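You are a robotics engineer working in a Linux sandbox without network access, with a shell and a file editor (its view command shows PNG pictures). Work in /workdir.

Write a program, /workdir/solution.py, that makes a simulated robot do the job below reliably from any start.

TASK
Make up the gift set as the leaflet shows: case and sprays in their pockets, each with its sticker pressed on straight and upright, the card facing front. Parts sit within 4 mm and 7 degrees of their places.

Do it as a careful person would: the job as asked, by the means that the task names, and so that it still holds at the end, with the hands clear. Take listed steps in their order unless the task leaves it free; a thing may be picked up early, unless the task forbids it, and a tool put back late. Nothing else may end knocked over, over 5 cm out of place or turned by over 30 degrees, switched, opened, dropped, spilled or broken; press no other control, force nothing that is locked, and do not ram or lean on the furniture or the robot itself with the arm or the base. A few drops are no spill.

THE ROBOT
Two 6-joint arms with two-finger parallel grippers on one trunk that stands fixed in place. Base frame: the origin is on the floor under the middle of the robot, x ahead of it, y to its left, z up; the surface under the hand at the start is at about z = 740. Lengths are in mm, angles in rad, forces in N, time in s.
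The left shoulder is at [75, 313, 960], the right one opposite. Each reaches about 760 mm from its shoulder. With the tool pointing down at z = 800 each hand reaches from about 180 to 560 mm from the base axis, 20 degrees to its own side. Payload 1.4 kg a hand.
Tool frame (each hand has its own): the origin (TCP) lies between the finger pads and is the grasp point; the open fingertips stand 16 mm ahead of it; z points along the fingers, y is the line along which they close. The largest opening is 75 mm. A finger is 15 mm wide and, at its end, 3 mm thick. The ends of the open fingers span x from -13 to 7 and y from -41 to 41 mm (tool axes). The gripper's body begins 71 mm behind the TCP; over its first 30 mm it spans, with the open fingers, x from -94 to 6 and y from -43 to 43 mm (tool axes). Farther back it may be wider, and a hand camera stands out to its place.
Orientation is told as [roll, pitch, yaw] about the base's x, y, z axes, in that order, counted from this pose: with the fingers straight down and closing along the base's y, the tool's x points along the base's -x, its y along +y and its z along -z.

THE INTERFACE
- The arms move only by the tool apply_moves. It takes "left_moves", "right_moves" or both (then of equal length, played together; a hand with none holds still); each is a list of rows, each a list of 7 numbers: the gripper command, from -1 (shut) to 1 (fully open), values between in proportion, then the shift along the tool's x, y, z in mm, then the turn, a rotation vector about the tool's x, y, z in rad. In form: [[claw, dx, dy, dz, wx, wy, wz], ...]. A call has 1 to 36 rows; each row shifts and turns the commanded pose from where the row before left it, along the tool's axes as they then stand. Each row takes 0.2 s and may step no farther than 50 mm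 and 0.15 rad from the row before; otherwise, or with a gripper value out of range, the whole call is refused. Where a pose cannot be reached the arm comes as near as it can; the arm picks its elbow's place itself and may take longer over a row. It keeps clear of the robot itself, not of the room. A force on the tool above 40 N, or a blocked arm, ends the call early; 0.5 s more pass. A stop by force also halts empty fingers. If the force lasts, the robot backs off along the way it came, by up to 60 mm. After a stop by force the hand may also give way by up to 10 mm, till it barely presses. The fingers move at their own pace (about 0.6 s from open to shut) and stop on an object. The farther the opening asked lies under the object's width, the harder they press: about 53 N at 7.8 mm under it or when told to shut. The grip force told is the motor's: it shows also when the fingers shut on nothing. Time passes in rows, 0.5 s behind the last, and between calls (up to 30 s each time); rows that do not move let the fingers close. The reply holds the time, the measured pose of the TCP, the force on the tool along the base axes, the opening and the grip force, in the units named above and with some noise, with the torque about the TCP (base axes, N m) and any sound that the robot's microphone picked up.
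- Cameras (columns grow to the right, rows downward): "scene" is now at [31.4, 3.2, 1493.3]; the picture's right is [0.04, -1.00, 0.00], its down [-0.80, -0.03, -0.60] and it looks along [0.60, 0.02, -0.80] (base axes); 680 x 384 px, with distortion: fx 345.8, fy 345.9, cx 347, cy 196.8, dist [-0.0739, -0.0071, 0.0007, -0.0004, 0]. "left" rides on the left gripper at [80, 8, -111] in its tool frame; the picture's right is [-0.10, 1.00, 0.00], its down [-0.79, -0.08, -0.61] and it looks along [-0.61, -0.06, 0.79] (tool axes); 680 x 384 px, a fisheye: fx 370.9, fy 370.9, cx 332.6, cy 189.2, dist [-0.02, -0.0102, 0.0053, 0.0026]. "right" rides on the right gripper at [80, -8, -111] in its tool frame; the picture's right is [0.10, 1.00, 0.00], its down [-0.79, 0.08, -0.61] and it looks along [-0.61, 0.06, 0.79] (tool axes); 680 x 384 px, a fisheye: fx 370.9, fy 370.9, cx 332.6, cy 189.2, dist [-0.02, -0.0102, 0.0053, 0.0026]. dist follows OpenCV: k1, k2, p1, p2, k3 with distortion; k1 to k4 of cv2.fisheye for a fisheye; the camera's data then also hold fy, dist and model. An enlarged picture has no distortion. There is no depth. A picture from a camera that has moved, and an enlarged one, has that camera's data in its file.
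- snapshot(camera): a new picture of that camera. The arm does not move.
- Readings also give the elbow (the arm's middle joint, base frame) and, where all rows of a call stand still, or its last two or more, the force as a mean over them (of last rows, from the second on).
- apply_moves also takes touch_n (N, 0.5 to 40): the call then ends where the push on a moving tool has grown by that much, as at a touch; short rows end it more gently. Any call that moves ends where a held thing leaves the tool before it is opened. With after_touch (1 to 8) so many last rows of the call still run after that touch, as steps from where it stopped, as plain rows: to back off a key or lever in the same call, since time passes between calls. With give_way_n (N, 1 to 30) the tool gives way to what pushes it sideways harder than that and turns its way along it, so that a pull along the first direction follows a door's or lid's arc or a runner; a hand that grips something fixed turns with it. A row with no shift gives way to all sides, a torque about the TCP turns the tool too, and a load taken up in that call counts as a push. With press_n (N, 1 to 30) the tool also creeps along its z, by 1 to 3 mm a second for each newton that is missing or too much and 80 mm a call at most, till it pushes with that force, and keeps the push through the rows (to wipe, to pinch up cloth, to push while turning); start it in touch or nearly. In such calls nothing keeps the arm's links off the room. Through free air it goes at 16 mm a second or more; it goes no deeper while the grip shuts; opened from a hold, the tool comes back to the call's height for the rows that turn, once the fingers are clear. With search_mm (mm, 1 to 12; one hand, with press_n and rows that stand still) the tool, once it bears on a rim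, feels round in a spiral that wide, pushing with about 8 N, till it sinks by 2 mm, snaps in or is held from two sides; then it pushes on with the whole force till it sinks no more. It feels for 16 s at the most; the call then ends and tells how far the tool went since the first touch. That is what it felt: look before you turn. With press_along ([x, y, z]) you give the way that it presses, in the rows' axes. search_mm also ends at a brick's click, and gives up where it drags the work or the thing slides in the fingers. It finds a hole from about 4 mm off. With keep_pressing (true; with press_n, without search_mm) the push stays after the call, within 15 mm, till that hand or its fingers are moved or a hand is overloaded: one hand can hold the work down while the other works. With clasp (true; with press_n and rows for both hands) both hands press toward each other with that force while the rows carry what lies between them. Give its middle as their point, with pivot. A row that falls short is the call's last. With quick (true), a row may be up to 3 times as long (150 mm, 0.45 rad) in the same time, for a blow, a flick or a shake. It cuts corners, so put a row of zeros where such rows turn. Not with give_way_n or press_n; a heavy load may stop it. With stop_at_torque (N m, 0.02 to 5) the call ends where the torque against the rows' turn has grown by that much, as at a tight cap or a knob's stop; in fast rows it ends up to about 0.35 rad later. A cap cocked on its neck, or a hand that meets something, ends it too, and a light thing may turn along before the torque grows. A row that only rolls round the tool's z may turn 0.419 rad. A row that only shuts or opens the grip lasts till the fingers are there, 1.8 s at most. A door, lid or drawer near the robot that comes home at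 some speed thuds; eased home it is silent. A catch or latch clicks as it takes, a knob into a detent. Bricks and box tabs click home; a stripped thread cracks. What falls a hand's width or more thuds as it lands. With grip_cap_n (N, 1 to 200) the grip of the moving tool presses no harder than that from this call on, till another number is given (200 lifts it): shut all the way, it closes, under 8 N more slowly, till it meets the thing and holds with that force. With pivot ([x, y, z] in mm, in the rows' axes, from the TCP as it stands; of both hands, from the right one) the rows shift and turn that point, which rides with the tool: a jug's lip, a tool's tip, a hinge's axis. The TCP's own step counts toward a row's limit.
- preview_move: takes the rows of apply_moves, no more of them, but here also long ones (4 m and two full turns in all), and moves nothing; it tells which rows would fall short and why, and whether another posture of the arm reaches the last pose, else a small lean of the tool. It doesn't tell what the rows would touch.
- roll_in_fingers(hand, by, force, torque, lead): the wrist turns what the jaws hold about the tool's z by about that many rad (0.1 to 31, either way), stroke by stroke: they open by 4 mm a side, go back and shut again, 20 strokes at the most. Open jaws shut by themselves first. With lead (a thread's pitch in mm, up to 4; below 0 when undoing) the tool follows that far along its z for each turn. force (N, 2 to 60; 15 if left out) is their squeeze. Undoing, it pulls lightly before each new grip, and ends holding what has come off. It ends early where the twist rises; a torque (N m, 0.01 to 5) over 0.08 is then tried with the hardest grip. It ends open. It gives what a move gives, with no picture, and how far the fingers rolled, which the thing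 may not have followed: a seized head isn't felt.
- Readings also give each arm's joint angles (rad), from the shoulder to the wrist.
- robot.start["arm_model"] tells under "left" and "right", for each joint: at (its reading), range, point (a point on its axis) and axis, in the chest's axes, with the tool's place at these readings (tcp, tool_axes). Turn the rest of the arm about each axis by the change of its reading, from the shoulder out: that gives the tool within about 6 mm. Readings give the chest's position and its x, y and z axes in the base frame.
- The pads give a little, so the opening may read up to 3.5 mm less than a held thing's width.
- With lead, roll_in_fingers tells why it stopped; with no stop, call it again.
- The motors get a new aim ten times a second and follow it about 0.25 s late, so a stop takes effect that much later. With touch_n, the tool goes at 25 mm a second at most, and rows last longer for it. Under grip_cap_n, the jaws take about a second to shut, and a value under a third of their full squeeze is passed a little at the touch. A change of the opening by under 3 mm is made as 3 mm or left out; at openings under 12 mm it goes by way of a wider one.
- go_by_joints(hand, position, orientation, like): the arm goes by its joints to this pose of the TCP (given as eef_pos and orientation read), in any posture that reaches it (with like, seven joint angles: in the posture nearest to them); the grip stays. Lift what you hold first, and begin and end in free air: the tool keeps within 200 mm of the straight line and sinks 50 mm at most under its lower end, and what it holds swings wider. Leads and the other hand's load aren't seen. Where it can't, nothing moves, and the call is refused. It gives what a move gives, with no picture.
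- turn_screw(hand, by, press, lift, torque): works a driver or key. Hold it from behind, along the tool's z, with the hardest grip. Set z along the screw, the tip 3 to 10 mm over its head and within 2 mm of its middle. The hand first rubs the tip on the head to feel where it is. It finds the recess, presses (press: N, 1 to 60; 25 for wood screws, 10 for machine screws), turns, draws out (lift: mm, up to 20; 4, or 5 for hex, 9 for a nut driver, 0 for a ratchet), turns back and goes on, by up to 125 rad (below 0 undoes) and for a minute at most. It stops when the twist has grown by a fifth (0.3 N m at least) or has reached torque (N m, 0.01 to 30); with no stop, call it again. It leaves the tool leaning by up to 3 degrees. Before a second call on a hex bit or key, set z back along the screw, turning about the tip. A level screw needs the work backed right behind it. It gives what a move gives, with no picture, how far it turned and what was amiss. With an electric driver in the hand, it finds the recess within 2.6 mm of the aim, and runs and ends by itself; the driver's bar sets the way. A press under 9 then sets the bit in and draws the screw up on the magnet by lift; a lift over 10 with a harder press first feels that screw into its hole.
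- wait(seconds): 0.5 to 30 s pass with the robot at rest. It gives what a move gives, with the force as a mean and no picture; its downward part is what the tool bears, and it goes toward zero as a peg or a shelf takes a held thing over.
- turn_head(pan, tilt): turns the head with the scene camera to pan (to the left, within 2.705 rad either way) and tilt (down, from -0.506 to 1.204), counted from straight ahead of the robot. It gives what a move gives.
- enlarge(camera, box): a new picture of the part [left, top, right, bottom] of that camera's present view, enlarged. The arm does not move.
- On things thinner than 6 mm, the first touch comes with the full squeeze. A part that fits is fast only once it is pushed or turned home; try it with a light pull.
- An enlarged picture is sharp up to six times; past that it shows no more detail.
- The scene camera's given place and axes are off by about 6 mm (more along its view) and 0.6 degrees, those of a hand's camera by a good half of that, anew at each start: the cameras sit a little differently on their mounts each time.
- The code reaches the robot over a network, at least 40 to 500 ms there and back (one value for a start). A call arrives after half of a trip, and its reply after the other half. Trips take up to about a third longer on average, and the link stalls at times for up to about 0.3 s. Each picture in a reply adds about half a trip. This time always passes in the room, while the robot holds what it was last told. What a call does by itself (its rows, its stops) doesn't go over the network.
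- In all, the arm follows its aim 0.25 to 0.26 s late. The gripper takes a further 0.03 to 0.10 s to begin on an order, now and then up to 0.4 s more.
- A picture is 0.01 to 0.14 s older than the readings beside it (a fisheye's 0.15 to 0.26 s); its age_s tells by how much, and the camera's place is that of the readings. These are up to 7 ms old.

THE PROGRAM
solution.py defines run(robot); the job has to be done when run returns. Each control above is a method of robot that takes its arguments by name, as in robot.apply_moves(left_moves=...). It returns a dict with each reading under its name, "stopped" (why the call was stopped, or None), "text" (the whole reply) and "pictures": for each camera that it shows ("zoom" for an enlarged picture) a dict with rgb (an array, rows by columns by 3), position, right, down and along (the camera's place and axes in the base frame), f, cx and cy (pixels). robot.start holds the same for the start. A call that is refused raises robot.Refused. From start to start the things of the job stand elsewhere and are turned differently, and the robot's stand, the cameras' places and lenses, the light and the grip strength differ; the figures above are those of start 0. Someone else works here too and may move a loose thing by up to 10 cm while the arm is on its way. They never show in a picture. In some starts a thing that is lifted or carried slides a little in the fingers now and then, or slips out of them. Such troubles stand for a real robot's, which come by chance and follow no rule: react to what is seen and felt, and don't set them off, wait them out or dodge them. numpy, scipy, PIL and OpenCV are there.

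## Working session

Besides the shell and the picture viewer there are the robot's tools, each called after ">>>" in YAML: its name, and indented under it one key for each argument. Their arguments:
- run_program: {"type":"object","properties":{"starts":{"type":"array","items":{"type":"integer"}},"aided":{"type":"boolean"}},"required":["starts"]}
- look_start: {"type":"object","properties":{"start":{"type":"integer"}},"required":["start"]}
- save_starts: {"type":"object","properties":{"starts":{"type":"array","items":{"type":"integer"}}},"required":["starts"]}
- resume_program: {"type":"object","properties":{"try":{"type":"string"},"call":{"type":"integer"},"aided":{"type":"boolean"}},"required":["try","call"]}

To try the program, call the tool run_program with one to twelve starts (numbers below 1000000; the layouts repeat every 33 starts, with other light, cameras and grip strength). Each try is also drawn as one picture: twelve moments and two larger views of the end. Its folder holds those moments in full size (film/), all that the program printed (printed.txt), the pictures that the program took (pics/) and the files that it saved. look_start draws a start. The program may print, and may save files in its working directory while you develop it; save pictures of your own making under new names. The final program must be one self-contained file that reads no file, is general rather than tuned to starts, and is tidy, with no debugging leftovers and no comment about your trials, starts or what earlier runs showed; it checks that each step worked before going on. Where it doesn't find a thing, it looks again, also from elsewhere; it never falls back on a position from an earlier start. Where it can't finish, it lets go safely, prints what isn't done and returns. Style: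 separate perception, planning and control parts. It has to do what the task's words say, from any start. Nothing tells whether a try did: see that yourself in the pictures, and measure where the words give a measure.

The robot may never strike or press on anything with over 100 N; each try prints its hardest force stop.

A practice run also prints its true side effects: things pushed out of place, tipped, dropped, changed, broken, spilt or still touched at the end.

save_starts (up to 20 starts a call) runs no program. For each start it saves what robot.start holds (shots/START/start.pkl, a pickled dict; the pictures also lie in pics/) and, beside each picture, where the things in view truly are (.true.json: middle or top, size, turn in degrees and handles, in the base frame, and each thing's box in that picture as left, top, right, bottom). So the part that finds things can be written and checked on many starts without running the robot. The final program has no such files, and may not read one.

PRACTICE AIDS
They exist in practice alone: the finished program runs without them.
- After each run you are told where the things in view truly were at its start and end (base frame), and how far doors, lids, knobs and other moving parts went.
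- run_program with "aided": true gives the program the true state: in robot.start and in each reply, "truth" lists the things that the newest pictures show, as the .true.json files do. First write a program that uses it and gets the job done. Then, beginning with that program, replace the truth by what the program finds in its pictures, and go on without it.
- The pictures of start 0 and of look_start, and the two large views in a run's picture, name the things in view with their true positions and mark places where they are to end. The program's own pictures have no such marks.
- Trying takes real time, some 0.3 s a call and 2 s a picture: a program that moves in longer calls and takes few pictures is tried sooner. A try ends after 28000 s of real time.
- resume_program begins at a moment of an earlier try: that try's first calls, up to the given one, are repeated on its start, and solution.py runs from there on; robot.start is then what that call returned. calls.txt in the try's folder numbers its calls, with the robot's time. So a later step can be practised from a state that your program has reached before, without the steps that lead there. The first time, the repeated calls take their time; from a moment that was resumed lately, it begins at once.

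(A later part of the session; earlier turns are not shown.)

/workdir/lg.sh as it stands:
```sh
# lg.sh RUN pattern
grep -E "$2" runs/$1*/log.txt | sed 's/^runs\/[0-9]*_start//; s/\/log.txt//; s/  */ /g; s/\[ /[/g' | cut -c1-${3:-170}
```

>>> run_program:
  starts: [3333,3368,3402,3436,3470,3505,3540,3574,3610,3644,3680,3714]
  aided: true

```text
start 3333: the program ran to its end; ended at 946 s after 503 calls; force stops 0; side effects: none; picture: runs/076_start3333/film.png
truly, at the start (base frame, mm): yellow mask case middle [494.0, 172.0, 759.0], turned 89.0 degrees; pink pocket spray middle [499.0, 347.0, 765.0], turned -95.0 degrees; blue pocket spray middle [476.0, 260.0, 765.0], turned 73.0 degrees; navy sticker middle [556.0, -260.0, 814.0], turned -90.0 degrees; green sticker middle [543.0, -320.0, 814.0], turned -90.0 degrees; orange sticker middle [543.0, -200.0, 814.0], turned -90.0 degrees; yellow greeting card middle [628.0, 290.0, 811.0], turned -90.0 degrees; pen pot middle [-15.0, 630.0, 799.0], turned 180.0 degrees; sticker peel block middle [572.0, -260.0, 781.0], turned -90.0 degrees
truly, at the end (base frame, mm): yellow mask case middle [488.0, 4.0, 774.0], turned -90.0 degrees; pink pocket spray middle [488.0, 80.0, 777.0], turned -90.0 degrees; blue pocket spray middle [489.0, -85.0, 777.0], turned -89.0 degrees; navy sticker middle [488.0, 5.0, 785.0], turned -90.0 degrees; green sticker middle [467.0, 86.0, 794.0], turned -90.0 degrees; orange sticker middle [467.0, -78.0, 794.0], turned -90.0 degrees; yellow greeting card middle [561.0, 4.0, 814.0], turned -90.0 degrees; pen pot middle [-15.0, 630.0, 799.0], turned 180.0 degrees; sticker peel block middle [570.0, -260.0, 781.0], turned -90.0 degrees
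The gift set is made up.

start 3368: the program ran to its end; ended at 820 s after 424 calls; force stops 0; side effects: none; picture: runs/076_start3368/film.png
truly, at the start (base frame, mm): yellow mask case middle [490.0, 242.0, 759.0], turned -88.0 degrees; pink pocket spray middle [517.0, 426.0, 765.0], turned -17.0 degrees; blue pocket spray middle [496.0, 319.0, 765.0], turned -86.0 degrees; navy sticker middle [556.0, -210.0, 814.0], turned -90.0 degrees; green sticker middle [543.0, -270.0, 814.0], turned -90.0 degrees; orange sticker middle [543.0, -150.0, 814.0], turned -90.0 degrees; yellow greeting card middle [628.0, 340.0, 811.0], turned -90.0 degrees; gift box middle [500.0, 55.0, 760.0], turned -90.0 degrees; gift set board middle [545.0, 55.0, 753.0], turned -90.0 degrees; sticker peel block middle [572.0, -210.0, 781.0], turned -90.0 degrees
truly, at the end (base frame, mm): yellow mask case middle [490.0, 55.0, 774.0], turned -90.0 degrees; pink pocket spray middle [489.0, 129.0, 777.0], turned -90.0 degrees; blue pocket spray middle [489.0, -36.0, 777.0], turned -90.0 degrees; navy sticker middle [489.0, 55.0, 785.0], turned -90.0 degrees; green sticker middle [467.0, 136.0, 794.0], turned -89.0 degrees; orange sticker middle [467.0, -28.0, 794.0], turned -91.0 degrees; yellow greeting card middle [562.0, 54.0, 814.0], turned -90.0 degrees; sticker peel block middle [571.0, -210.0, 781.0], turned -90.0 degrees
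The gift set is made up.

start 3402: the program ran to its end; ended at 821 s after 426 calls; force stops 0; side effects: none; picture: runs/076_start3402/film.png
truly, at the start (base frame, mm): yellow mask case middle [490.0, 192.0, 759.0], turned -88.0 degrees; pink pocket spray middle [499.0, 347.0, 765.0], turned -95.0 degrees; blue pocket spray middle [496.0, 269.0, 765.0], turned -86.0 degrees; navy sticker middle [556.0, -260.0, 814.0], turned -90.0 degrees; green sticker middle [543.0, -320.0, 814.0], turned -90.0 degrees; orange sticker middle [543.0, -200.0, 814.0], turned -90.0 degrees; yellow greeting card middle [628.0, 290.0, 811.0], turned -90.0 degrees; pen pot middle [-15.0, 630.0, 799.0], turned 180.0 degrees; sticker peel block middle [572.0, -260.0, 781.0], turned -90.0 degrees
truly, at the end (base frame, mm): yellow mask case middle [490.0, 4.0, 774.0], turned -90.0 degrees; pink pocket spray middle [488.0, 79.0, 777.0], turned -90.0 degrees; blue pocket spray middle [490.0, -86.0, 777.0], turned -89.0 degrees; navy sticker middle [489.0, 1.0, 785.0], turned -91.0 degrees; green sticker middle [467.0, 86.0, 794.0], turned -89.0 degrees; orange sticker middle [468.0, -80.0, 794.0], turned -89.0 degrees; yellow greeting card middle [565.0, 4.0, 814.0], turned -90.0 degrees; pen pot middle [-15.0, 630.0, 799.0], turned 180.0 degrees; sticker peel block middle [570.0, -260.0, 781.0], turned -90.0 degrees
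The gift set is made up.

start 3436: the program ran to its end; ended at 780 s after 438 calls; force stops 0; side effects: none; picture: runs/076_start3436/film.png
truly, at the start (base frame, mm): yellow mask case middle [490.0, 192.0, 759.0], turned -88.0 degrees; pink pocket spray middle [499.0, 347.0, 765.0], turned -95.0 degrees; blue pocket spray middle [496.0, 269.0, 765.0], turned -86.0 degrees; navy sticker middle [556.0, -260.0, 814.0], turned -90.0 degrees; green sticker middle [543.0, -320.0, 814.0], turned -90.0 degrees; orange sticker middle [543.0, -200.0, 814.0], turned -90.0 degrees; yellow greeting card middle [628.0, 290.0, 811.0], turned -90.0 degrees; gift box middle [500.0, 5.0, 760.0], turned -90.0 degrees; sticker peel block middle [572.0, -260.0, 781.0], turned -90.0 degrees; gift set board middle [545.0, 5.0, 753.0], turned -90.0 degrees
truly, at the end (base frame, mm): yellow mask case middle [490.0, 4.0, 774.0], turned -90.0 degrees; pink pocket spray middle [488.0, 79.0, 777.0], turned -90.0 degrees; blue pocket spray middle [488.0, -86.0, 777.0], turned -90.0 degrees; navy sticker middle [489.0, 6.0, 785.0], turned -89.0 degrees; green sticker middle [467.0, 85.0, 794.0], turned -90.0 degrees; orange sticker middle [468.0, -79.0, 794.0], turned -90.0 degrees; yellow greeting card middle [564.0, 4.0, 814.0], turned -90.0 degrees; pen pot middle [-15.0, 630.0, 799.0], turned 180.0 degrees; sticker peel block middle [572.0, -260.0, 781.0], turned -90.0 degrees
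The gift set is made up.

start 3470: the program ran to its end; ended at 807 s after 447 calls; force stops 0; side effects: none; picture: runs/076_start3470/film.png
truly, at the start (base frame, mm): yellow mask case middle [490.0, 142.0, 759.0], turned -88.0 degrees; pink pocket spray middle [503.0, 337.0, 765.0], turned 28.0 degrees; blue pocket spray middle [496.0, 219.0, 765.0], turned -86.0 degrees; navy sticker middle [556.0, -310.0, 814.0], turned -90.0 degrees; green sticker middle [543.0, -370.0, 814.0], turned -90.0 degrees; orange sticker middle [543.0, -250.0, 814.0], turned -90.0 degrees; yellow greeting card middle [627.0, 240.0, 811.0], turned -90.0 degrees; pen pot middle [-15.0, 580.0, 799.0], turned 180.0 degrees; sticker peel block middle [572.0, -310.0, 781.0], turned -90.0 degrees
truly, at the end (base frame, mm): yellow mask case middle [487.0, -46.0, 774.0], turned -90.0 degrees; pink pocket spray middle [487.0, 30.0, 777.0], turned -90.0 degrees; blue pocket spray middle [487.0, -134.0, 777.0], turned -90.0 degrees; navy sticker middle [487.0, -46.0, 785.0], turned -90.0 degrees; green sticker middle [465.0, 37.0, 794.0], turned -90.0 degrees; orange sticker middle [465.0, -129.0, 794.0], turned -90.0 degrees; yellow greeting card middle [560.0, -46.0, 814.0], turned -90.0 degrees; pen pot middle [-15.0, 580.0, 799.0], turned 180.0 degrees; sticker peel block middle [571.0, -310.0, 781.0], turned -90.0 degrees
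The gift set is made up.

start 3505: the program ran to its end; ended at 886 s after 416 calls; force stops 0; side effects: none; picture: runs/076_start3505/film.png
truly, at the start (base frame, mm): yellow mask case middle [490.0, 192.0, 759.0], turned -88.0 degrees; pink pocket spray middle [499.0, 347.0, 765.0], turned -95.0 degrees; blue pocket spray middle [496.0, 269.0, 765.0], turned -86.0 degrees; navy sticker middle [556.0, -260.0, 814.0], turned -90.0 degrees; green sticker middle [543.0, -320.0, 814.0], turned -90.0 degrees; orange sticker middle [543.0, -200.0, 814.0], turned -90.0 degrees; yellow greeting card middle [628.0, 290.0, 811.0], turned -90.0 degrees; pen pot middle [-15.0, 630.0, 799.0], turned 180.0 degrees; sticker peel block middle [572.0, -260.0, 781.0], turned -90.0 degrees
truly, at the end (base frame, mm): yellow mask case middle [490.0, 5.0, 774.0], turned -90.0 degrees; pink pocket spray middle [488.0, 80.0, 777.0], turned -90.0 degrees; blue pocket spray middle [489.0, -85.0, 777.0], turned -90.0 degrees; navy sticker middle [488.0, 5.0, 785.0], turned -91.0 degrees; green sticker middle [467.0, 85.0, 794.0], turned -90.0 degrees; orange sticker middle [468.0, -78.0, 794.0], turned -90.0 degrees; yellow greeting card middle [560.0, 4.0, 814.0], turned -90.0 degrees; pen pot middle [-15.0, 630.0, 799.0], turned 180.0 degrees; sticker peel block middle [571.0, -260.0, 781.0], turned -90.0 degrees
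The gift set is made up.

start 3540: the program ran to its end; ended at 814 s after 440 calls; force stops 0; side effects: none; picture: runs/076_start3540/film.png
truly, at the start (base frame, mm): yellow mask case middle [490.0, 192.0, 759.0], turned -88.0 degrees; pink pocket spray middle [499.0, 347.0, 765.0], turned -95.0 degrees; blue pocket spray middle [496.0, 269.0, 765.0], turned -86.0 degrees; navy sticker middle [556.0, -260.0, 814.0], turned -90.0 degrees; green sticker middle [543.0, -320.0, 814.0], turned -90.0 degrees; orange sticker middle [543.0, -200.0, 814.0], turned -90.0 degrees; yellow greeting card middle [627.0, 290.0, 811.0], turned -90.0 degrees; pen pot middle [-15.0, 630.0, 799.0], turned 180.0 degrees; sticker peel block middle [572.0, -260.0, 781.0], turned -90.0 degrees
truly, at the end (base frame, mm): yellow mask case middle [489.0, 5.0, 774.0], turned -90.0 degrees; pink pocket spray middle [489.0, 80.0, 777.0], turned -90.0 degrees; blue pocket spray middle [487.0, -85.0, 777.0], turned -90.0 degrees; navy sticker middle [488.0, 5.0, 785.0], turned -90.0 degrees; green sticker middle [467.0, 86.0, 794.0], turned -90.0 degrees; orange sticker middle [465.0, -78.0, 794.0], turned -90.0 degrees; yellow greeting card middle [566.0, 4.0, 814.0], turned -90.0 degrees; pen pot middle [-15.0, 630.0, 799.0], turned 180.0 degrees; sticker peel block middle [571.0, -260.0, 781.0], turned -90.0 degrees
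The gift set is made up.

start 3574: the program ran to its end; ended at 812 s after 452 calls; force stops 0; side effects: none; picture: runs/076_start3574/film.png
truly, at the start (base frame, mm): yellow mask case middle [490.0, 242.0, 759.0], turned -88.0 degrees; pink pocket spray middle [470.0, 401.0, 765.0], turned 97.0 degrees; blue pocket spray middle [496.0, 319.0, 765.0], turned -86.0 degrees; navy sticker middle [556.0, -210.0, 814.0], turned -90.0 degrees; green sticker middle [543.0, -270.0, 814.0], turned -90.0 degrees; orange sticker middle [543.0, -150.0, 814.0], turned -90.0 degrees; yellow greeting card middle [628.0, 340.0, 811.0], turned -90.0 degrees; pen pot middle [-15.0, 680.0, 799.0], turned 180.0 degrees; sticker peel block middle [572.0, -210.0, 781.0], turned -90.0 degrees
truly, at the end (base frame, mm): yellow mask case middle [490.0, 56.0, 774.0], turned -90.0 degrees; pink pocket spray middle [488.0, 130.0, 777.0], turned -90.0 degrees; blue pocket spray middle [487.0, -35.0, 777.0], turned -90.0 degrees; navy sticker middle [488.0, 53.0, 785.0], turned -90.0 degrees; green sticker middle [466.0, 137.0, 794.0], turned -90.0 degrees; orange sticker middle [467.0, -26.0, 794.0], turned -90.0 degrees; yellow greeting card middle [564.0, 55.0, 814.0], turned -90.0 degrees; pen pot middle [-15.0, 680.0, 799.0], turned 180.0 degrees; sticker peel block middle [571.0, -210.0, 781.0], turned -90.0 degrees
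The gift set is made up.

start 3610: the program ran to its end; ended at 743 s after 409 calls; force stops 0; side effects: none; picture: runs/076_start3610/film.png
truly, at the start (base frame, mm): yellow mask case middle [490.0, 192.0, 759.0], turned -88.0 degrees; pink pocket spray middle [499.0, 347.0, 765.0], turned -95.0 degrees; blue pocket spray middle [496.0, 269.0, 765.0], turned -86.0 degrees; navy sticker middle [556.0, -260.0, 814.0], turned -90.0 degrees; green sticker middle [543.0, -320.0, 814.0], turned -90.0 degrees; orange sticker middle [543.0, -200.0, 814.0], turned -90.0 degrees; yellow greeting card middle [627.0, 290.0, 811.0], turned -90.0 degrees; pen pot middle [-15.0, 630.0, 799.0], turned 180.0 degrees; sticker peel block middle [572.0, -260.0, 781.0], turned -90.0 degrees
truly, at the end (base frame, mm): yellow mask case middle [490.0, 5.0, 774.0], turned -90.0 degrees; pink pocket spray middle [488.0, 79.0, 777.0], turned -90.0 degrees; blue pocket spray middle [489.0, -86.0, 777.0], turned -90.0 degrees; navy sticker middle [491.0, 6.0, 785.0], turned -90.0 degrees; green sticker middle [467.0, 86.0, 794.0], turned -89.0 degrees; orange sticker middle [468.0, -78.0, 794.0], turned -90.0 degrees; yellow greeting card middle [561.0, 5.0, 814.0], turned -90.0 degrees; pen pot middle [-15.0, 630.0, 799.0], turned 180.0 degrees; sticker peel block middle [570.0, -260.0, 781.0], turned -90.0 degrees
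The gift set is made up.

start 3644: the program ran to its end; ended at 790 s after 434 calls; force stops 0; side effects: none; picture: runs/076_start3644/film.png
truly, at the start (base frame, mm): yellow mask case middle [490.0, 242.0, 759.0], turned -88.0 degrees; pink pocket spray middle [514.0, 420.0, 765.0], turned 20.0 degrees; blue pocket spray middle [496.0, 319.0, 765.0], turned -86.0 degrees; navy sticker middle [556.0, -210.0, 814.0], turned -90.0 degrees; green sticker middle [543.0, -270.0, 814.0], turned -90.0 degrees; orange sticker middle [543.0, -150.0, 814.0], turned -90.0 degrees; yellow greeting card middle [628.0, 340.0, 811.0], turned -90.0 degrees; pen pot middle [-15.0, 680.0, 799.0], turned 180.0 degrees; sticker peel block middle [572.0, -210.0, 781.0], turned -90.0 degrees
truly, at the end (base frame, mm): yellow mask case middle [489.0, 56.0, 774.0], turned -90.0 degrees; pink pocket spray middle [487.0, 131.0, 777.0], turned -90.0 degrees; blue pocket spray middle [489.0, -34.0, 777.0], turned -90.0 degrees; navy sticker middle [488.0, 54.0, 785.0], turned -90.0 degrees; green sticker middle [466.0, 139.0, 794.0], turned -90.0 degrees; orange sticker middle [466.0, -27.0, 794.0], turned -91.0 degrees; yellow greeting card middle [567.0, 56.0, 814.0], turned -90.0 degrees; pen pot middle [-15.0, 680.0, 799.0], turned 180.0 degrees; sticker peel block middle [571.0, -210.0, 781.0], turned -90.0 degrees
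The gift set is made up.

start 3680: the program ran to its end; ended at 757 s after 439 calls; force stops 0; side effects: none; picture: runs/076_start3680/film.png
truly, at the start (base frame, mm): yellow mask case middle [490.0, 192.0, 759.0], turned -88.0 degrees; pink pocket spray middle [499.0, 347.0, 765.0], turned -95.0 degrees; blue pocket spray middle [496.0, 269.0, 765.0], turned -86.0 degrees; navy sticker middle [556.0, -260.0, 814.0], turned -90.0 degrees; green sticker middle [543.0, -320.0, 814.0], turned -90.0 degrees; orange sticker middle [543.0, -200.0, 814.0], turned -90.0 degrees; yellow greeting card middle [627.0, 290.0, 811.0], turned -90.0 degrees; pen pot middle [-15.0, 630.0, 799.0], turned 180.0 degrees; sticker peel block middle [572.0, -260.0, 781.0], turned -90.0 degrees
truly, at the end (base frame, mm): yellow mask case middle [490.0, 6.0, 774.0], turned -90.0 degrees; pink pocket spray middle [488.0, 80.0, 777.0], turned -90.0 degrees; blue pocket spray middle [489.0, -85.0, 777.0], turned -90.0 degrees; navy sticker middle [489.0, 6.0, 785.0], turned -90.0 degrees; green sticker middle [467.0, 87.0, 794.0], turned -89.0 degrees; orange sticker middle [468.0, -78.0, 794.0], turned -89.0 degrees; yellow greeting card middle [567.0, 5.0, 814.0], turned -90.0 degrees; pen pot middle [-15.0, 630.0, 799.0], turned 180.0 degrees; sticker peel block middle [571.0, -260.0, 781.0], turned -90.0 degrees
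The gift set is made up.

start 3714: the program ran to its end; ended at 781 s after 436 calls; force stops 0; side effects: none; picture: runs/076_start3714/film.png
truly, at the start (base frame, mm): yellow mask case middle [490.0, 192.0, 759.0], turned -88.0 degrees; pink pocket spray middle [515.0, 381.0, 765.0], turned 15.0 degrees; blue pocket spray middle [496.0, 269.0, 765.0], turned -86.0 degrees; navy sticker middle [556.0, -260.0, 814.0], turned -90.0 degrees; green sticker middle [543.0, -320.0, 814.0], turned -90.0 degrees; orange sticker middle [543.0, -200.0, 814.0], turned -90.0 degrees; yellow greeting card middle [628.0, 290.0, 811.0], turned -90.0 degrees; pen pot middle [-15.0, 630.0, 799.0], turned 180.0 degrees; sticker peel block middle [572.0, -260.0, 781.0], turned -90.0 degrees
truly, at the end (base frame, mm): yellow mask case middle [489.0, 5.0, 774.0], turned -90.0 degrees; pink pocket spray middle [488.0, 80.0, 777.0], turned -90.0 degrees; blue pocket spray middle [488.0, -85.0, 777.0], turned -90.0 degrees; navy sticker middle [489.0, 6.0, 785.0], turned -90.0 degrees; green sticker middle [467.0, 88.0, 794.0], turned -90.0 degrees; orange sticker middle [467.0, -79.0, 794.0], turned -89.0 degrees; yellow greeting card middle [564.0, 5.0, 814.0], turned -90.0 degrees; pen pot middle [-15.0, 630.0, 799.0], turned 180.0 degrees; sticker peel block middle [571.0, -260.0, 781.0], turned -90.0 degrees
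The gift set is made up.
```

```bash
cd /workdir; sh lg.sh 076 TROUBLE 140; sh lg.sh 076 FINAL 300; cat src/75_sticker*
```

```text
3540:[411 776s] TROUBLE the card does not go into its slot
3680:[400 715s] TROUBLE the card does not go into its slot
3680:[404 718s] TROUBLE the gift box is no longer where it was
3333:[503 942s] FINAL mask [-1 0 0] y0 t0 | nav [-1 1 0] y0 t0 | blue [-0 0 0] y1 t0 | ora [-1 0 0] y0 t0 | pink [-1 2 0] y0 t0 | gre [-1 0 0] y0 t0 | card [-3 0 0] y0 t3
3368:[424 814s] FINAL mask [1 1 0] y0 t0 | nav [0 1 0] y0 t0 | blue [0 -0 0] y0 t0 | ora [-1 0 0] y-1 t0 | pink [0 0 0] y0 t0 | gre [-1 0 0] y1 t0 | card [-2 0 0] y0 t1
3402:[426 816s] FINAL mask [1 0 0] y0 t0 | nav [0 -3 0] y-1 t0 | blue [1 -1 0] y1 t0 | ora [0 -2 0] y1 t0 | pink [-1 0 0] y0 t0 | gre [-1 0 0] y1 t0 | card [1 0 0] y0 t0
3436:[438 776s] FINAL mask [1 0 0] y0 t0 | nav [0 2 0] y1 t0 | blue [-1 -0 0] y0 t0 | ora [0 -1 0] y0 t0 | pink [-1 0 0] y0 t0 | gre [-1 -1 0] y0 t0 | card [0 0 0] y0 t0
3470:[447 804s] FINAL mask [-1 -1 0] y0 t0 | nav [-1 -1 0] y0 t0 | blue [-1 0 0] y0 t0 | ora [-2 -2 0] y0 t0 | pink [-1 0 0] y0 t0 | gre [-2 0 0] y0 t0 | card [-3 -1 0] y0 t3
3505:[416 878s] FINAL mask [1 0 0] y0 t0 | nav [-1 0 0] y-1 t0 | blue [0 -0 0] y0 t0 | ora [0 -1 0] y0 t0 | pink [-1 0 0] y0 t0 | gre [-1 -2 0] y0 t0 | card [-4 -1 0] y0 t5
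3540:[440 809s] FINAL mask [1 0 0] y0 t0 | nav [0 0 0] y0 t0 | blue [-1 -0 0] y0 t0 | ora [-2 -1 0] y0 t0 | pink [1 0 0] y0 t0 | gre [0 -1 0] y0 t0 | card [3 -1 0] y0 t3
3574:[452 808s] FINAL mask [1 1 0] y0 t0 | nav [-1 -2 0] y0 t0 | blue [-2 -0 0] y0 t0 | ora [-1 1 0] y0 t0 | pink [-1 0 0] y0 t0 | gre [-2 0 0] y0 t0 | card [0 0 0] y0 t1
3610:[409 740s] FINAL mask [1 1 0] y0 t0 | nav [2 2 0] y0 t0 | blue [0 -0 0] y0 t0 | ora [0 0 0] y0 t0 | pink [-1 0 0] y0 t0 | gre [-1 0 0] y1 t0 | card [-3 1 0] y0 t3
3644:[434 786s] FINAL mask [1 0 0] y0 t0 | nav [0 -2 0] y0 t0 | blue [1 -0 0] y0 t0 | ora [-1 -1 0] y-1 t0 | pink [-1 0 0] y0 t0 | gre [-1 1 0] y0 t0 | card [4 0 0] y0 t4
3680:[439 755s] FINAL mask [1 1 0] y0 t0 | nav [0 1 0] y0 t0 | blue [0 -0 0] y0 t0 | ora [0 -1 0] y1 t0 | pink [-1 0 0] y0 t0 | gre [-1 0 0] y1 t0 | card [3 0 0] y0 t3
3714:[436 778s] FINAL mask [0 1 0] y0 t0 | nav [0 2 0] y0 t0 | blue [-1 0 0] y0 t0 | ora [-1 -1 0] y1 t0 | pink [-1 2 0] y0 t0 | gre [-1 2 0] y0 t0 | card [0 1 0] y0 t0
class StickerStep:
    """Peels a sticker and lays it on its part with the right hand, pins it with the left, and presses it on."""

    def __init__(self, workplace, sticker):
        self.workplace, self.sticker, self.scene = workplace, sticker, workplace.scene
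        self.arm, self.helper = workplace.right, workplace.left
        self.aim = f"the {sticker.name} on the {sticker.part.name}"
        self.length = sticker.size[0]
        self.held = self.goal = self.pin = None

    def do(self):
        attempt(self.fetch, self.workplace.draw_back, 4)
        attempt(self.line_up, self.lift, 3)
        attempt(self.release, self.unpin, 2)
        attempt(self.press, self.workplace.draw_back, 2)
        self.workplace.survey()
        if not self.is_done():
            raise Trouble(f"the {self.sticker.name} is not straight on the {self.sticker.part.name}")

    def is_done(self):
        if not self.scene.confirm_seated(self.sticker.part):
            return False
        corners = transform(self.scene.sticker_place(self.sticker), self.sticker.pieces[0].corners)
        off = self.scene.fit_laid_sticker(self.sticker, [self.workplace.head.look(corners, 20)])
        return off is not None and norm(off[:2]) < 4 and abs(off[5]) < rad(7)

    def give_up(self):
        if self.held is not None:
            self.arm.grip(12)
        self.workplace.draw_back()

    def fetch(self):
        """Peels the sticker, unless it is in the fingers already, and brings it to its part."""
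        self.workplace.survey()
        self.plan()
        search = partial(self.scene.search_sticker, self.sticker)
        if self.held is None:
            self.workplace.search(search, self.sticker.name, [(30, -260), (30, -360)])
        if self.held is None or search(self.workplace.head):
            self.peel()
        self.bring()

    def plan(self):
        """Finds the sticker's place on its part, and how the left hand can pin it there."""
        part = self.sticker.part
        if not self.scene.confirm_seated(part):
            raise Trouble(f"the {part.name} is not in its pocket")
        self.goal = self.scene.sticker_place(self.sticker)
        held = inverse(pinch_pose(X * (BITE - self.length / 2), 0.0))
        obstacles = Obstacles(self.scene, part).with_hand(self.goal @ laying_pose(self.sticker, held), 10)
        self.pin = plan_press(self.helper, [self.pinning_spot()], obstacles)[1]
        if self.pin is None:
            raise Trouble(f"the left hand does not reach the {part.name}")

    def hovering(self, height):
        """The tool's pose with the sticker's far end so high above its place."""
        return self.goal @ offered_pose(self.sticker, height) @ inverse(self.held)

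    def pinning_spot(self):
        return transform(self.goal, pinning_spot(self.sticker))

    def peel(self):
        """Pinches the end that stands out over the peel block, and lifts the sticker off."""
        place, camera = self.scene.places[self.sticker.name], self.workplace.cameras[self.arm]
        path = [place @ pose for pose in peeling_path(self.sticker)]
        self.workplace.travel(self.arm, shifted(path[0], [-45, 0, 25]))
        self.arm.grip(20)
        for pose in (shifted(path[0], [-22, 0, 2]), shifted(path[0], [-8, 0, 0]), path[0]):
            view = camera.look(transform(place, self.sticker.pieces[0].corners), 15)
            if not camera.fit_landmark(view, self.sticker.pieces, place):
                raise Trouble(f"the {self.sticker.name} is no longer where it was")
            self.arm.move(pose, 7.0)
        self.arm.settle(path[0], (1.5, 1.5, 1.5), 4)
        self.arm.grip(0)
        tip = transform(inverse(place) @ self.arm.pose, Z * TIP)
        self.held = inverse(pinch_pose([*tip[:2], 0], 0.0))
        self.arm.move(path[-1], 4.0, by_way_of=path[1:-1])

    def bring(self):
        """Holds the sticker above its place, with the left hand's camera on it."""
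        load = transform(self.held, self.sticker.pieces[0].corners)
        self.workplace.travel(self.arm, self.hovering(30), load=load, speed=20.0)
        sighted = self.workplace.sight_box(self.arm)
        self.workplace.travel(self.helper, shifted(self.pin, self.pinning_spot() - X * 12) @ make_pose([-8, 0, -80]))
        self.helper.grip(0)
        if not (self.workplace.sight_box(self.helper) or sighted):
            raise Trouble("the gift box is no longer where it was")
        self.look_at_load()

    def fit(self, pose, hinge):
        """The sticker's pose as the head and the left hand see it. It may slope otherwise about a hinge."""
        corners = transform(pose, self.sticker.pieces[0].corners)
        cameras = [self.workplace.head, self.workplace.cameras[self.helper]]
        views = [self.workplace.look(camera, corners) for camera in cameras]
        for spread in (1.0, 3.0):
            freedom = [*freedom_of((2 * spread, 2 * spread, 1), (1, 0, 3 * spread), pose[:3, :3]),
                       turn_about(pose[:3, 1] * rad(3 * spread), hinge, pose[:3, 3])]
            fit = fit_outline(views, self.sticker.pieces, pose, freedom, 1.0)
            if trusted(fit, 0.5):
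                return fit.pose
        raise Trouble(f"the {self.sticker.name} is not seen in the fingers")

    def look_at_load(self):
        """Finds how the sticker stands in the fingers."""
        found = self.fit(self.arm.pose @ self.held, transform(self.arm.pose, Z * TIP))
        self.held = inverse(self.arm.pose) @ found

    def line_up(self):
        """Rests the sticker's far end on its part, and slides it right there."""
        for height in (12, 4):
            self.arm.move(self.hovering(height), 6.0)
            self.look_at_load()
        aim = self.goal @ laying_pose(self.sticker, self.held)
        laid = self.goal @ offered_pose(self.sticker, 0, LAID_SLOPE)
        self.arm.move(aim, 3.0)
        for tolerance in (1.0, 1.2, 1.4, 1.7, 2.0, 2.5):
            self.arm.settle(aim, (0.7, 0.7, 1.5), 4)
            off = difference(self.fit(laid, transform(self.goal, X * self.length / 2)), laid) * [1, 1, 0, 0, 0, 1]
            if norm(off[:2]) < tolerance and abs(off[5]) < rad(2 * tolerance):
                return
            here = make_pose([*self.arm.pose[:2, 3], aim[2, 3]], self.arm.pose[:3, :3])
            aim = displaced(shifted(here, -off[:3]), -turn_about(off[3:], laid[:3, 3], here[:3, 3]))
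        raise Trouble(f"the {self.sticker.name} does not come to its place")

    def lift(self):
        self.arm.move(shifted(self.arm.pose, Z * 15), 3.0)

    def dab(self, arm, tool, point):
        """Presses on a point, and stays there. Returns whether the fingers met it."""
        height = max(arm.pose[2, 3], tool[2, 3] + point[2] + 7)
        way = [make_pose([*pose[:2, 3], height], tool[:3, :3]) for pose in (arm.pose, shifted(tool, point))]
        arm.push(shifted(tool, point - Z), -Z * PRESSING_FORCE, way)
        return arm.miss(shifted(tool, point), (7.0, 7.0, 5.0), 4.0) < 1

    def release(self):
        """Pins the sticker's far end down and draws the right fingers off it."""
        spot = self.pinning_spot()
        self.helper.move(shifted(self.pin, spot + Z * 12), 10.0)
        self.helper.settle(shifted(self.pin, spot + Z * 12), (2.0, 2.0, 4.0), 3)
        self.dab(self.helper, self.pin, spot)
        self.arm.grip(6)
        tip = transform(inverse(self.goal) @ self.arm.pose, Z * TIP)
        self.arm.move(self.goal @ pinch_pose(tip + [-30, 0, 2]), 3.0)
        clear = self.goal @ pinch_pose(tip + [-42, -45, 12])
        self.arm.move(self.scene.box @ pinch_pose([-80, -230, 100], rad(45)), 20.0, by_way_of=[clear])
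        self.held = None
        self.unpin()

    def unpin(self):
        self.helper.move(shifted(self.helper.pose, Z * 25), 7.0)

    def press(self):
        """Presses the sticker on all over, with the hand that can do it more upright."""
        spots = transform(self.goal, pressing_spots(self.sticker))
        plans = {arm: plan_press(arm, spots[[0, 1, -2, -1]], Obstacles(self.scene, self.sticker.part))
                 for arm in (self.helper, self.arm)}
        arm = min(plans, key=lambda arm: plans[arm][0])
        tool = plans[arm][1]
        if tool is None:
            raise Trouble(f"no hand reaches all over the {self.sticker.name}")
        self.workplace.rest(self.workplace.other(arm))
        self.workplace.travel(arm, shifted(tool, spots[0] + Z * 45))
        self.workplace.sight_box(arm)
        arm.grip(0)
        arm.move(shifted(tool, spots[0] + Z * 8))
        missed = sum(not (self.dab(arm, tool, spot) or self.dab(arm, tool, spot)) for spot in spots)
        arm.move(shifted(arm.pose, Z * 30), 8.0)
        if missed > 1:
            raise Trouble(f"the {self.sticker.name} is not pressed on all over")
```

```bash
cd /workdir; sed -n 1,60p src/20_models*; for d in runs/076_* runs/070_* runs/069_*; do echo "$d $(grep 'look_at_load CARD' $d/log.txt | tail -1 | sed 's/.*bel//' | cut -c1-70) $(grep 'card_is_in_slot' $d/log.txt | tail -1 | sed 's/.*-> //') $(grep FINAL $d/log.txt | sed 's/.*card//')"; done
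```

```text
# ---------------------------------------------------------------------------
# What is known beforehand: the shapes of the gripper and of the things (mm)
# ---------------------------------------------------------------------------

FULL_OPENING = 75.0
TIP = 16.0
# Cross sections of a finger in the tool frame: z, x from, x to, thickness.
FINGER = [(16.0, -4.7, 5.0, 1.4), (11.8, -10.3, 7.8, 1.6), (-14.8, -29.1, 7.9, 6.3),
          (-50.3, -63.8, 8.6, 20.5), (-72.0, -94.0, 8.6, 23.0)]

# The heights of the table, the mat on it, the top of the box and the stickers on their peel block.
TABLE_Z = 740.0
MAT_Z = 748.0
BOX_Z = 772.0
LINER_Z = 814.3

# The frame of the box: origin in the middle of its top, x to the back, y to the left.
BOX_SIZE = (158.0, 236.0)
POCKET_X = -12.0
SLOT_X = 63.0
SLOT_DEPTH, SLOT_PLAY = 19.0, 1.4
MAT_MIDDLE, MAT_SIZE = (45.0, 0.0), (290.0, 780.0)

# The frame of the card: origin in the middle of its lower edge, x through it, z up.
CARD_WIDTH, CARD_HEIGHT, CARD_THICKNESS = 160.0, 122.0, 1.5
CARD_TOP = np.array([[0, -CARD_WIDTH / 2, CARD_HEIGHT], [0, CARD_WIDTH / 2, CARD_HEIGHT]])

# The card's stand is a bar: the heights of its slot's floor and of its top, and its width behind the slot.
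BAR_FLOOR_Z, BAR_TOP_Z, BAR_BACK = 750.0, 766.0, 10.0


def finger_sections(gap, side):
    """The corners of a finger's cross sections in the tool frame, from its tip back."""
    return [np.array([[x, side * (gap / 2 + y), z] for x in (back, front) for y in (0, thickness)])
            for z, back, front, thickness in FINGER]


def gripper_bodies(gap):
    """The gripper as convex bodies in the tool frame."""
    bodies = [cuboid((-94, -41, -90), (9, 41, -66))]
    for side in (-1, 1):
        sections = finger_sections(gap, side)
        bodies += [np.vstack(sections[:3]), np.vstack(sections[2:])]
    return bodies


def hand_bodies(gap):
    """The gripper with the wrist behind it and the camera on its stick."""
    return gripper_bodies(gap) + [cuboid((-65, -38, -215), (30, 38, -90)), cuboid((30, -18, -135), (102, 18, -98))]
runs/076_start3333  [562.    7.5 841. ] [-0.1 -2.5  0.1] slant 2 el 0.89 tip in card [ 0. [570.6   2.7 753.4] rpy[-0.1 -2.9  0.2]  [-3  0  0] y0 t3
runs/076_start3368  [559.2  54.6 837.3] [ 0.7 -1.6 -0.1] slant 2 el 0.87 tip in card [ 1. [554.2  61.  753.1] rpy[ 0.  -1.8  0.3]  [-2  0  0] y0 t1
runs/076_start3402  [563.6   5.4 841.4] [ 0.  -1.8  0.1] slant 1 el 0.93 tip in card [ 0. [563.9  11.2 753.4] rpy[-0.  -0.1  0.1]  [1 0 0] y0 t0
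runs/076_start3436  [561.9   3.8 839.8] [ 0.1 -1.2  0.2] slant 1 el 0.97 tip in card [ 0. [562.5   3.8 753. ] rpy[-0.1 -0.2  0.5]  [0 0 0] y0 t0
runs/076_start3470  [560.5 -43.8 838.2] [ 0.2 -2.   0.3] slant 2 el 0.97 tip in card [ 0. [574.6 -47.5 752.3] rpy[ 0.  -3.   0.4]  [-3 -1  0] y0 t3
runs/076_start3505  [562.1   5.8 841. ] [ 0.2 -1.6 -0.2] slant 1 el 1.01 tip in card [ 0. [557.9   2.9 753.1] rpy[ 0.  -5.  -0.1]  [-4 -1  0] y0 t5
runs/076_start3540  [561.3   5.7 837.2] [ 0.2 -0.8  0.2] slant 1 el 0.96 tip in card [-0. [557.8   1.6 753.5] rpy[-0.   2.4  0.2]  [ 3 -1  0] y0 t3
runs/076_start3574  [562.8  56.3 837.1] [ 0.6 -0.  -0.1] slant 0 el 1.00 tip in card [ 2. [554.3  53.9 752. ] rpy[-0.   0.8  0.2]  [0 0 0] y0 t1
runs/076_start3610  [560.7   6.7 837.3] [ 0.3 -0.8  0.9] slant 1 el 1.02 tip in card [ 0. [565.5   4.9 752.7] rpy[-0.  -2.8  0.9]  [-3  1  0] y0 t3
runs/076_start3644  [560.3  55.7 833.1] [ 0.2  0.4 -0.9] slant 0 el 1.01 tip in card [ 0. [564.6  53.1 753.2] rpy[ 0.   3.9 -0.5]  [4 0 0] y0 t4
runs/076_start3680  [565.5   5.9 839.1] [ 0.7 -1.4  0.6] slant 1 el 0.95 tip in card [ 0. [567.9   5.8 753.7] rpy[-0.   1.9  0.2]  [3 0 0] y0 t3
runs/076_start3714  [560.    4.2 836.1] [-0.1 -1.1 -0.6] slant 1 el 0.98 tip in card [ 0. [569.3   4.  752.7] rpy[-0.  -0.1 -0.1]  [0 1 0] y0 t0
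runs/070_start34  [560.1 -44.4 837.2] [-0.  -2.1  0.7] slant 2 el 0.92 tip in card [ 1. [565.6 -37.  752.4] rpy[-0.  -2.3  1. ]  [-2  0  0] y0 t2
runs/070_start39  [558.2 -45.3 837.4] [ 0.  -3.1 -0.4] slant 3 el 0.92 tip in card [ 2. [567.9 -45.8 753. ] rpy[-0.  -4.7 -0.4]  [-5 -1  0] y0 t4
runs/070_start41  [561.2   4.3 836.1] [ 0.1 -0.2 -0.8] slant 0 el 1.00 tip in card [ 1. [565.6  -1.9 753.6] rpy[-0.  -0.4 -0.1]  [0 0 0] y0 t0
runs/070_start44  [559.6   3.1 836.9] [-0.1 -2.  -0.4] slant 2 el 0.94 tip in card [ 0. [554.5   3.9 752.2] rpy[-0.  -4.8 -0.2]  [-4  0  0] y0 t5
runs/070_start45  [559.7   5.5 839.8] [-0.2 -1.9  0.7] slant 2 el 0.93 tip in card [ 0. [569.5  12.3 752. ] rpy[ 0.  -4.8  0.7]  [-4 -1  0] y0 t5
runs/070_start48  [560.9   4.6 841.7] [ 0.  -4.7  0.3] slant 4 el 0.81 tip in card [ 4. [559.    5.4 752.4] rpy[-0.  -3.9  0.1]  [-3  0  0] y0 t4
runs/070_start49  [563.9 -45.1 839.5] [ 0.1 -1.3  0.2] slant 1 el 0.93 tip in card [ 1. [557.4 -45.  752. ] rpy[ 0.  -4.3 -0.3]  [-4  0  0] y0 t4
runs/070_start495011  [570.6   8.8 753. ] rpy[0.  0.  0.2]  [ 44 287 -50] y1 t104
runs/070_start52  [562.9  55.8 838.8] [ 0.  -0.8  0.3] slant 1 el 0.96 tip in card [ 1. [564.9  51.3 752.7] rpy[-0.  -0.3  0.5]  [0 0 0] y0 t0
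runs/070_start990016  [559.1 -44.2 835.6] [ 0.4 -2.  -0.5] slant 2 el 0.95 tip in card [ 0. [562.4 -43.  753.3] rpy[ 0.  -4.9 -0.5]  [-4  0  0] y0 t5
runs/070_start99007  [559.7   6.1 837.1] [ 0.3 -0.7  0.2] slant 1 el 1.01 tip in card [ 0. [561.4   4.  752.5] rpy[-0.  -4.7  0.3]  [-4  0  0] y0 t5
runs/070_start9903  [560.1   5.2 838.3] [ 0.2 -0.8 -0.6] slant 1 el 0.93 tip in card [-0. [560.5   0.6 752.9] rpy[-0.  -0.2 -0.2]  [0 0 0] y0 t0
runs/069_start33  [561.7   6.3 836.9] [ 0.6 -1.5  0.2] slant 1 el 0.93 tip in card [ 0. [564.7  -1.5 752.4] rpy[-0.  -4.9  0.3]  [-4  1  0] y0 t5
runs/069_start35  [561.3  55.3 840.5] [ 0.6 -2.3 -0.2] slant 2 el 0.88 tip in card [ 1. [558.7  55.5 752.7] rpy[-0.  -2.  -0.1]  [-2  1  0] y0 t2
runs/069_start36  [560.9   5.  840.6] [ 0.1 -2.5 -0.7] slant 2 el 0.97 tip in card [-0. [562.    3.6 753.1] rpy[-0.  -4.7 -0.4]  [-4  0  0] y0 t5
runs/069_start37  [559.    4.2 837.2] [ 0.3 -0.3  0.2] slant 1 el 0.94 tip in card [ 0. [566.4  14.1 751.9] rpy[-0.  -0.4  0.8]  [0 0 0] y0 t0
runs/069_start38  [560.  -44.8 839.6] [ 0.2 -2.2 -0.4] slant 2 el 0.96 tip in card [-0. [555.7 -42.4 752.8] rpy[ 0.  -2.7 -0.1]  [-3  0  0] y0 t2
runs/069_start40  [562.1   5.4 837.1] [ 0.5 -1.3 -0.2] slant 1 el 1.01 tip in card [ 1. [560.3   5.1 752.8] rpy[-0.  -0.3  0.2]  [0 1 0] y0 t0
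runs/069_start42  [559.6   5.  838.3] [ 0.1 -1.9 -0.2] slant 2 el 0.99 tip in card [ 1. [560.7  -3.5 752.3] rpy[-0.  -2.6 -0.1]  [-2  0  0] y0 t2
runs/069_start43  [565.7  52.7 839.6] [ 0.3 -1.3 -0.4] slant 0 el 1.01 tip in card [ 1. [546.4  42.4 752.2] rpy[-0.  -4.6 -0.2]  [-4  0  0] y0 t5
runs/069_start46  [565.7   4.1 843.4] [ 0.3 -1.7 -0.7] slant 1 el 0.97 tip in card [ 0. [560.2   7.2 753.4] rpy[-0.  -0.2 -0.7]  [1 1 0] y0 t0
runs/069_start47  [564.2  56.1 837.9] [ 0.3 -0.3  0. ] slant 0 el 0.99 tip in card [ 1. [565.2  57.1 753.3] rpy[-0.  -2.8  0.2]  [-3  1  0] y0 t3
runs/069_start50  [559.7   5.9 834.1] [ 0.9  0.1 -0.4] slant 1 el 0.96 tip in card [ 1. [558.3   0.4 753.6] rpy[-0.  -2.7 -0.2]  [-2  1  0] y0 t2
runs/069_start51  [559.6   5.6 840.4] [ 0.  -1.2  0.1] slant 1 el 0.98 tip in card [ 1. [562.2  -4.6 752.6] rpy[-0.  -1.1  0.4]  [-1  0  0] y0 t1
```

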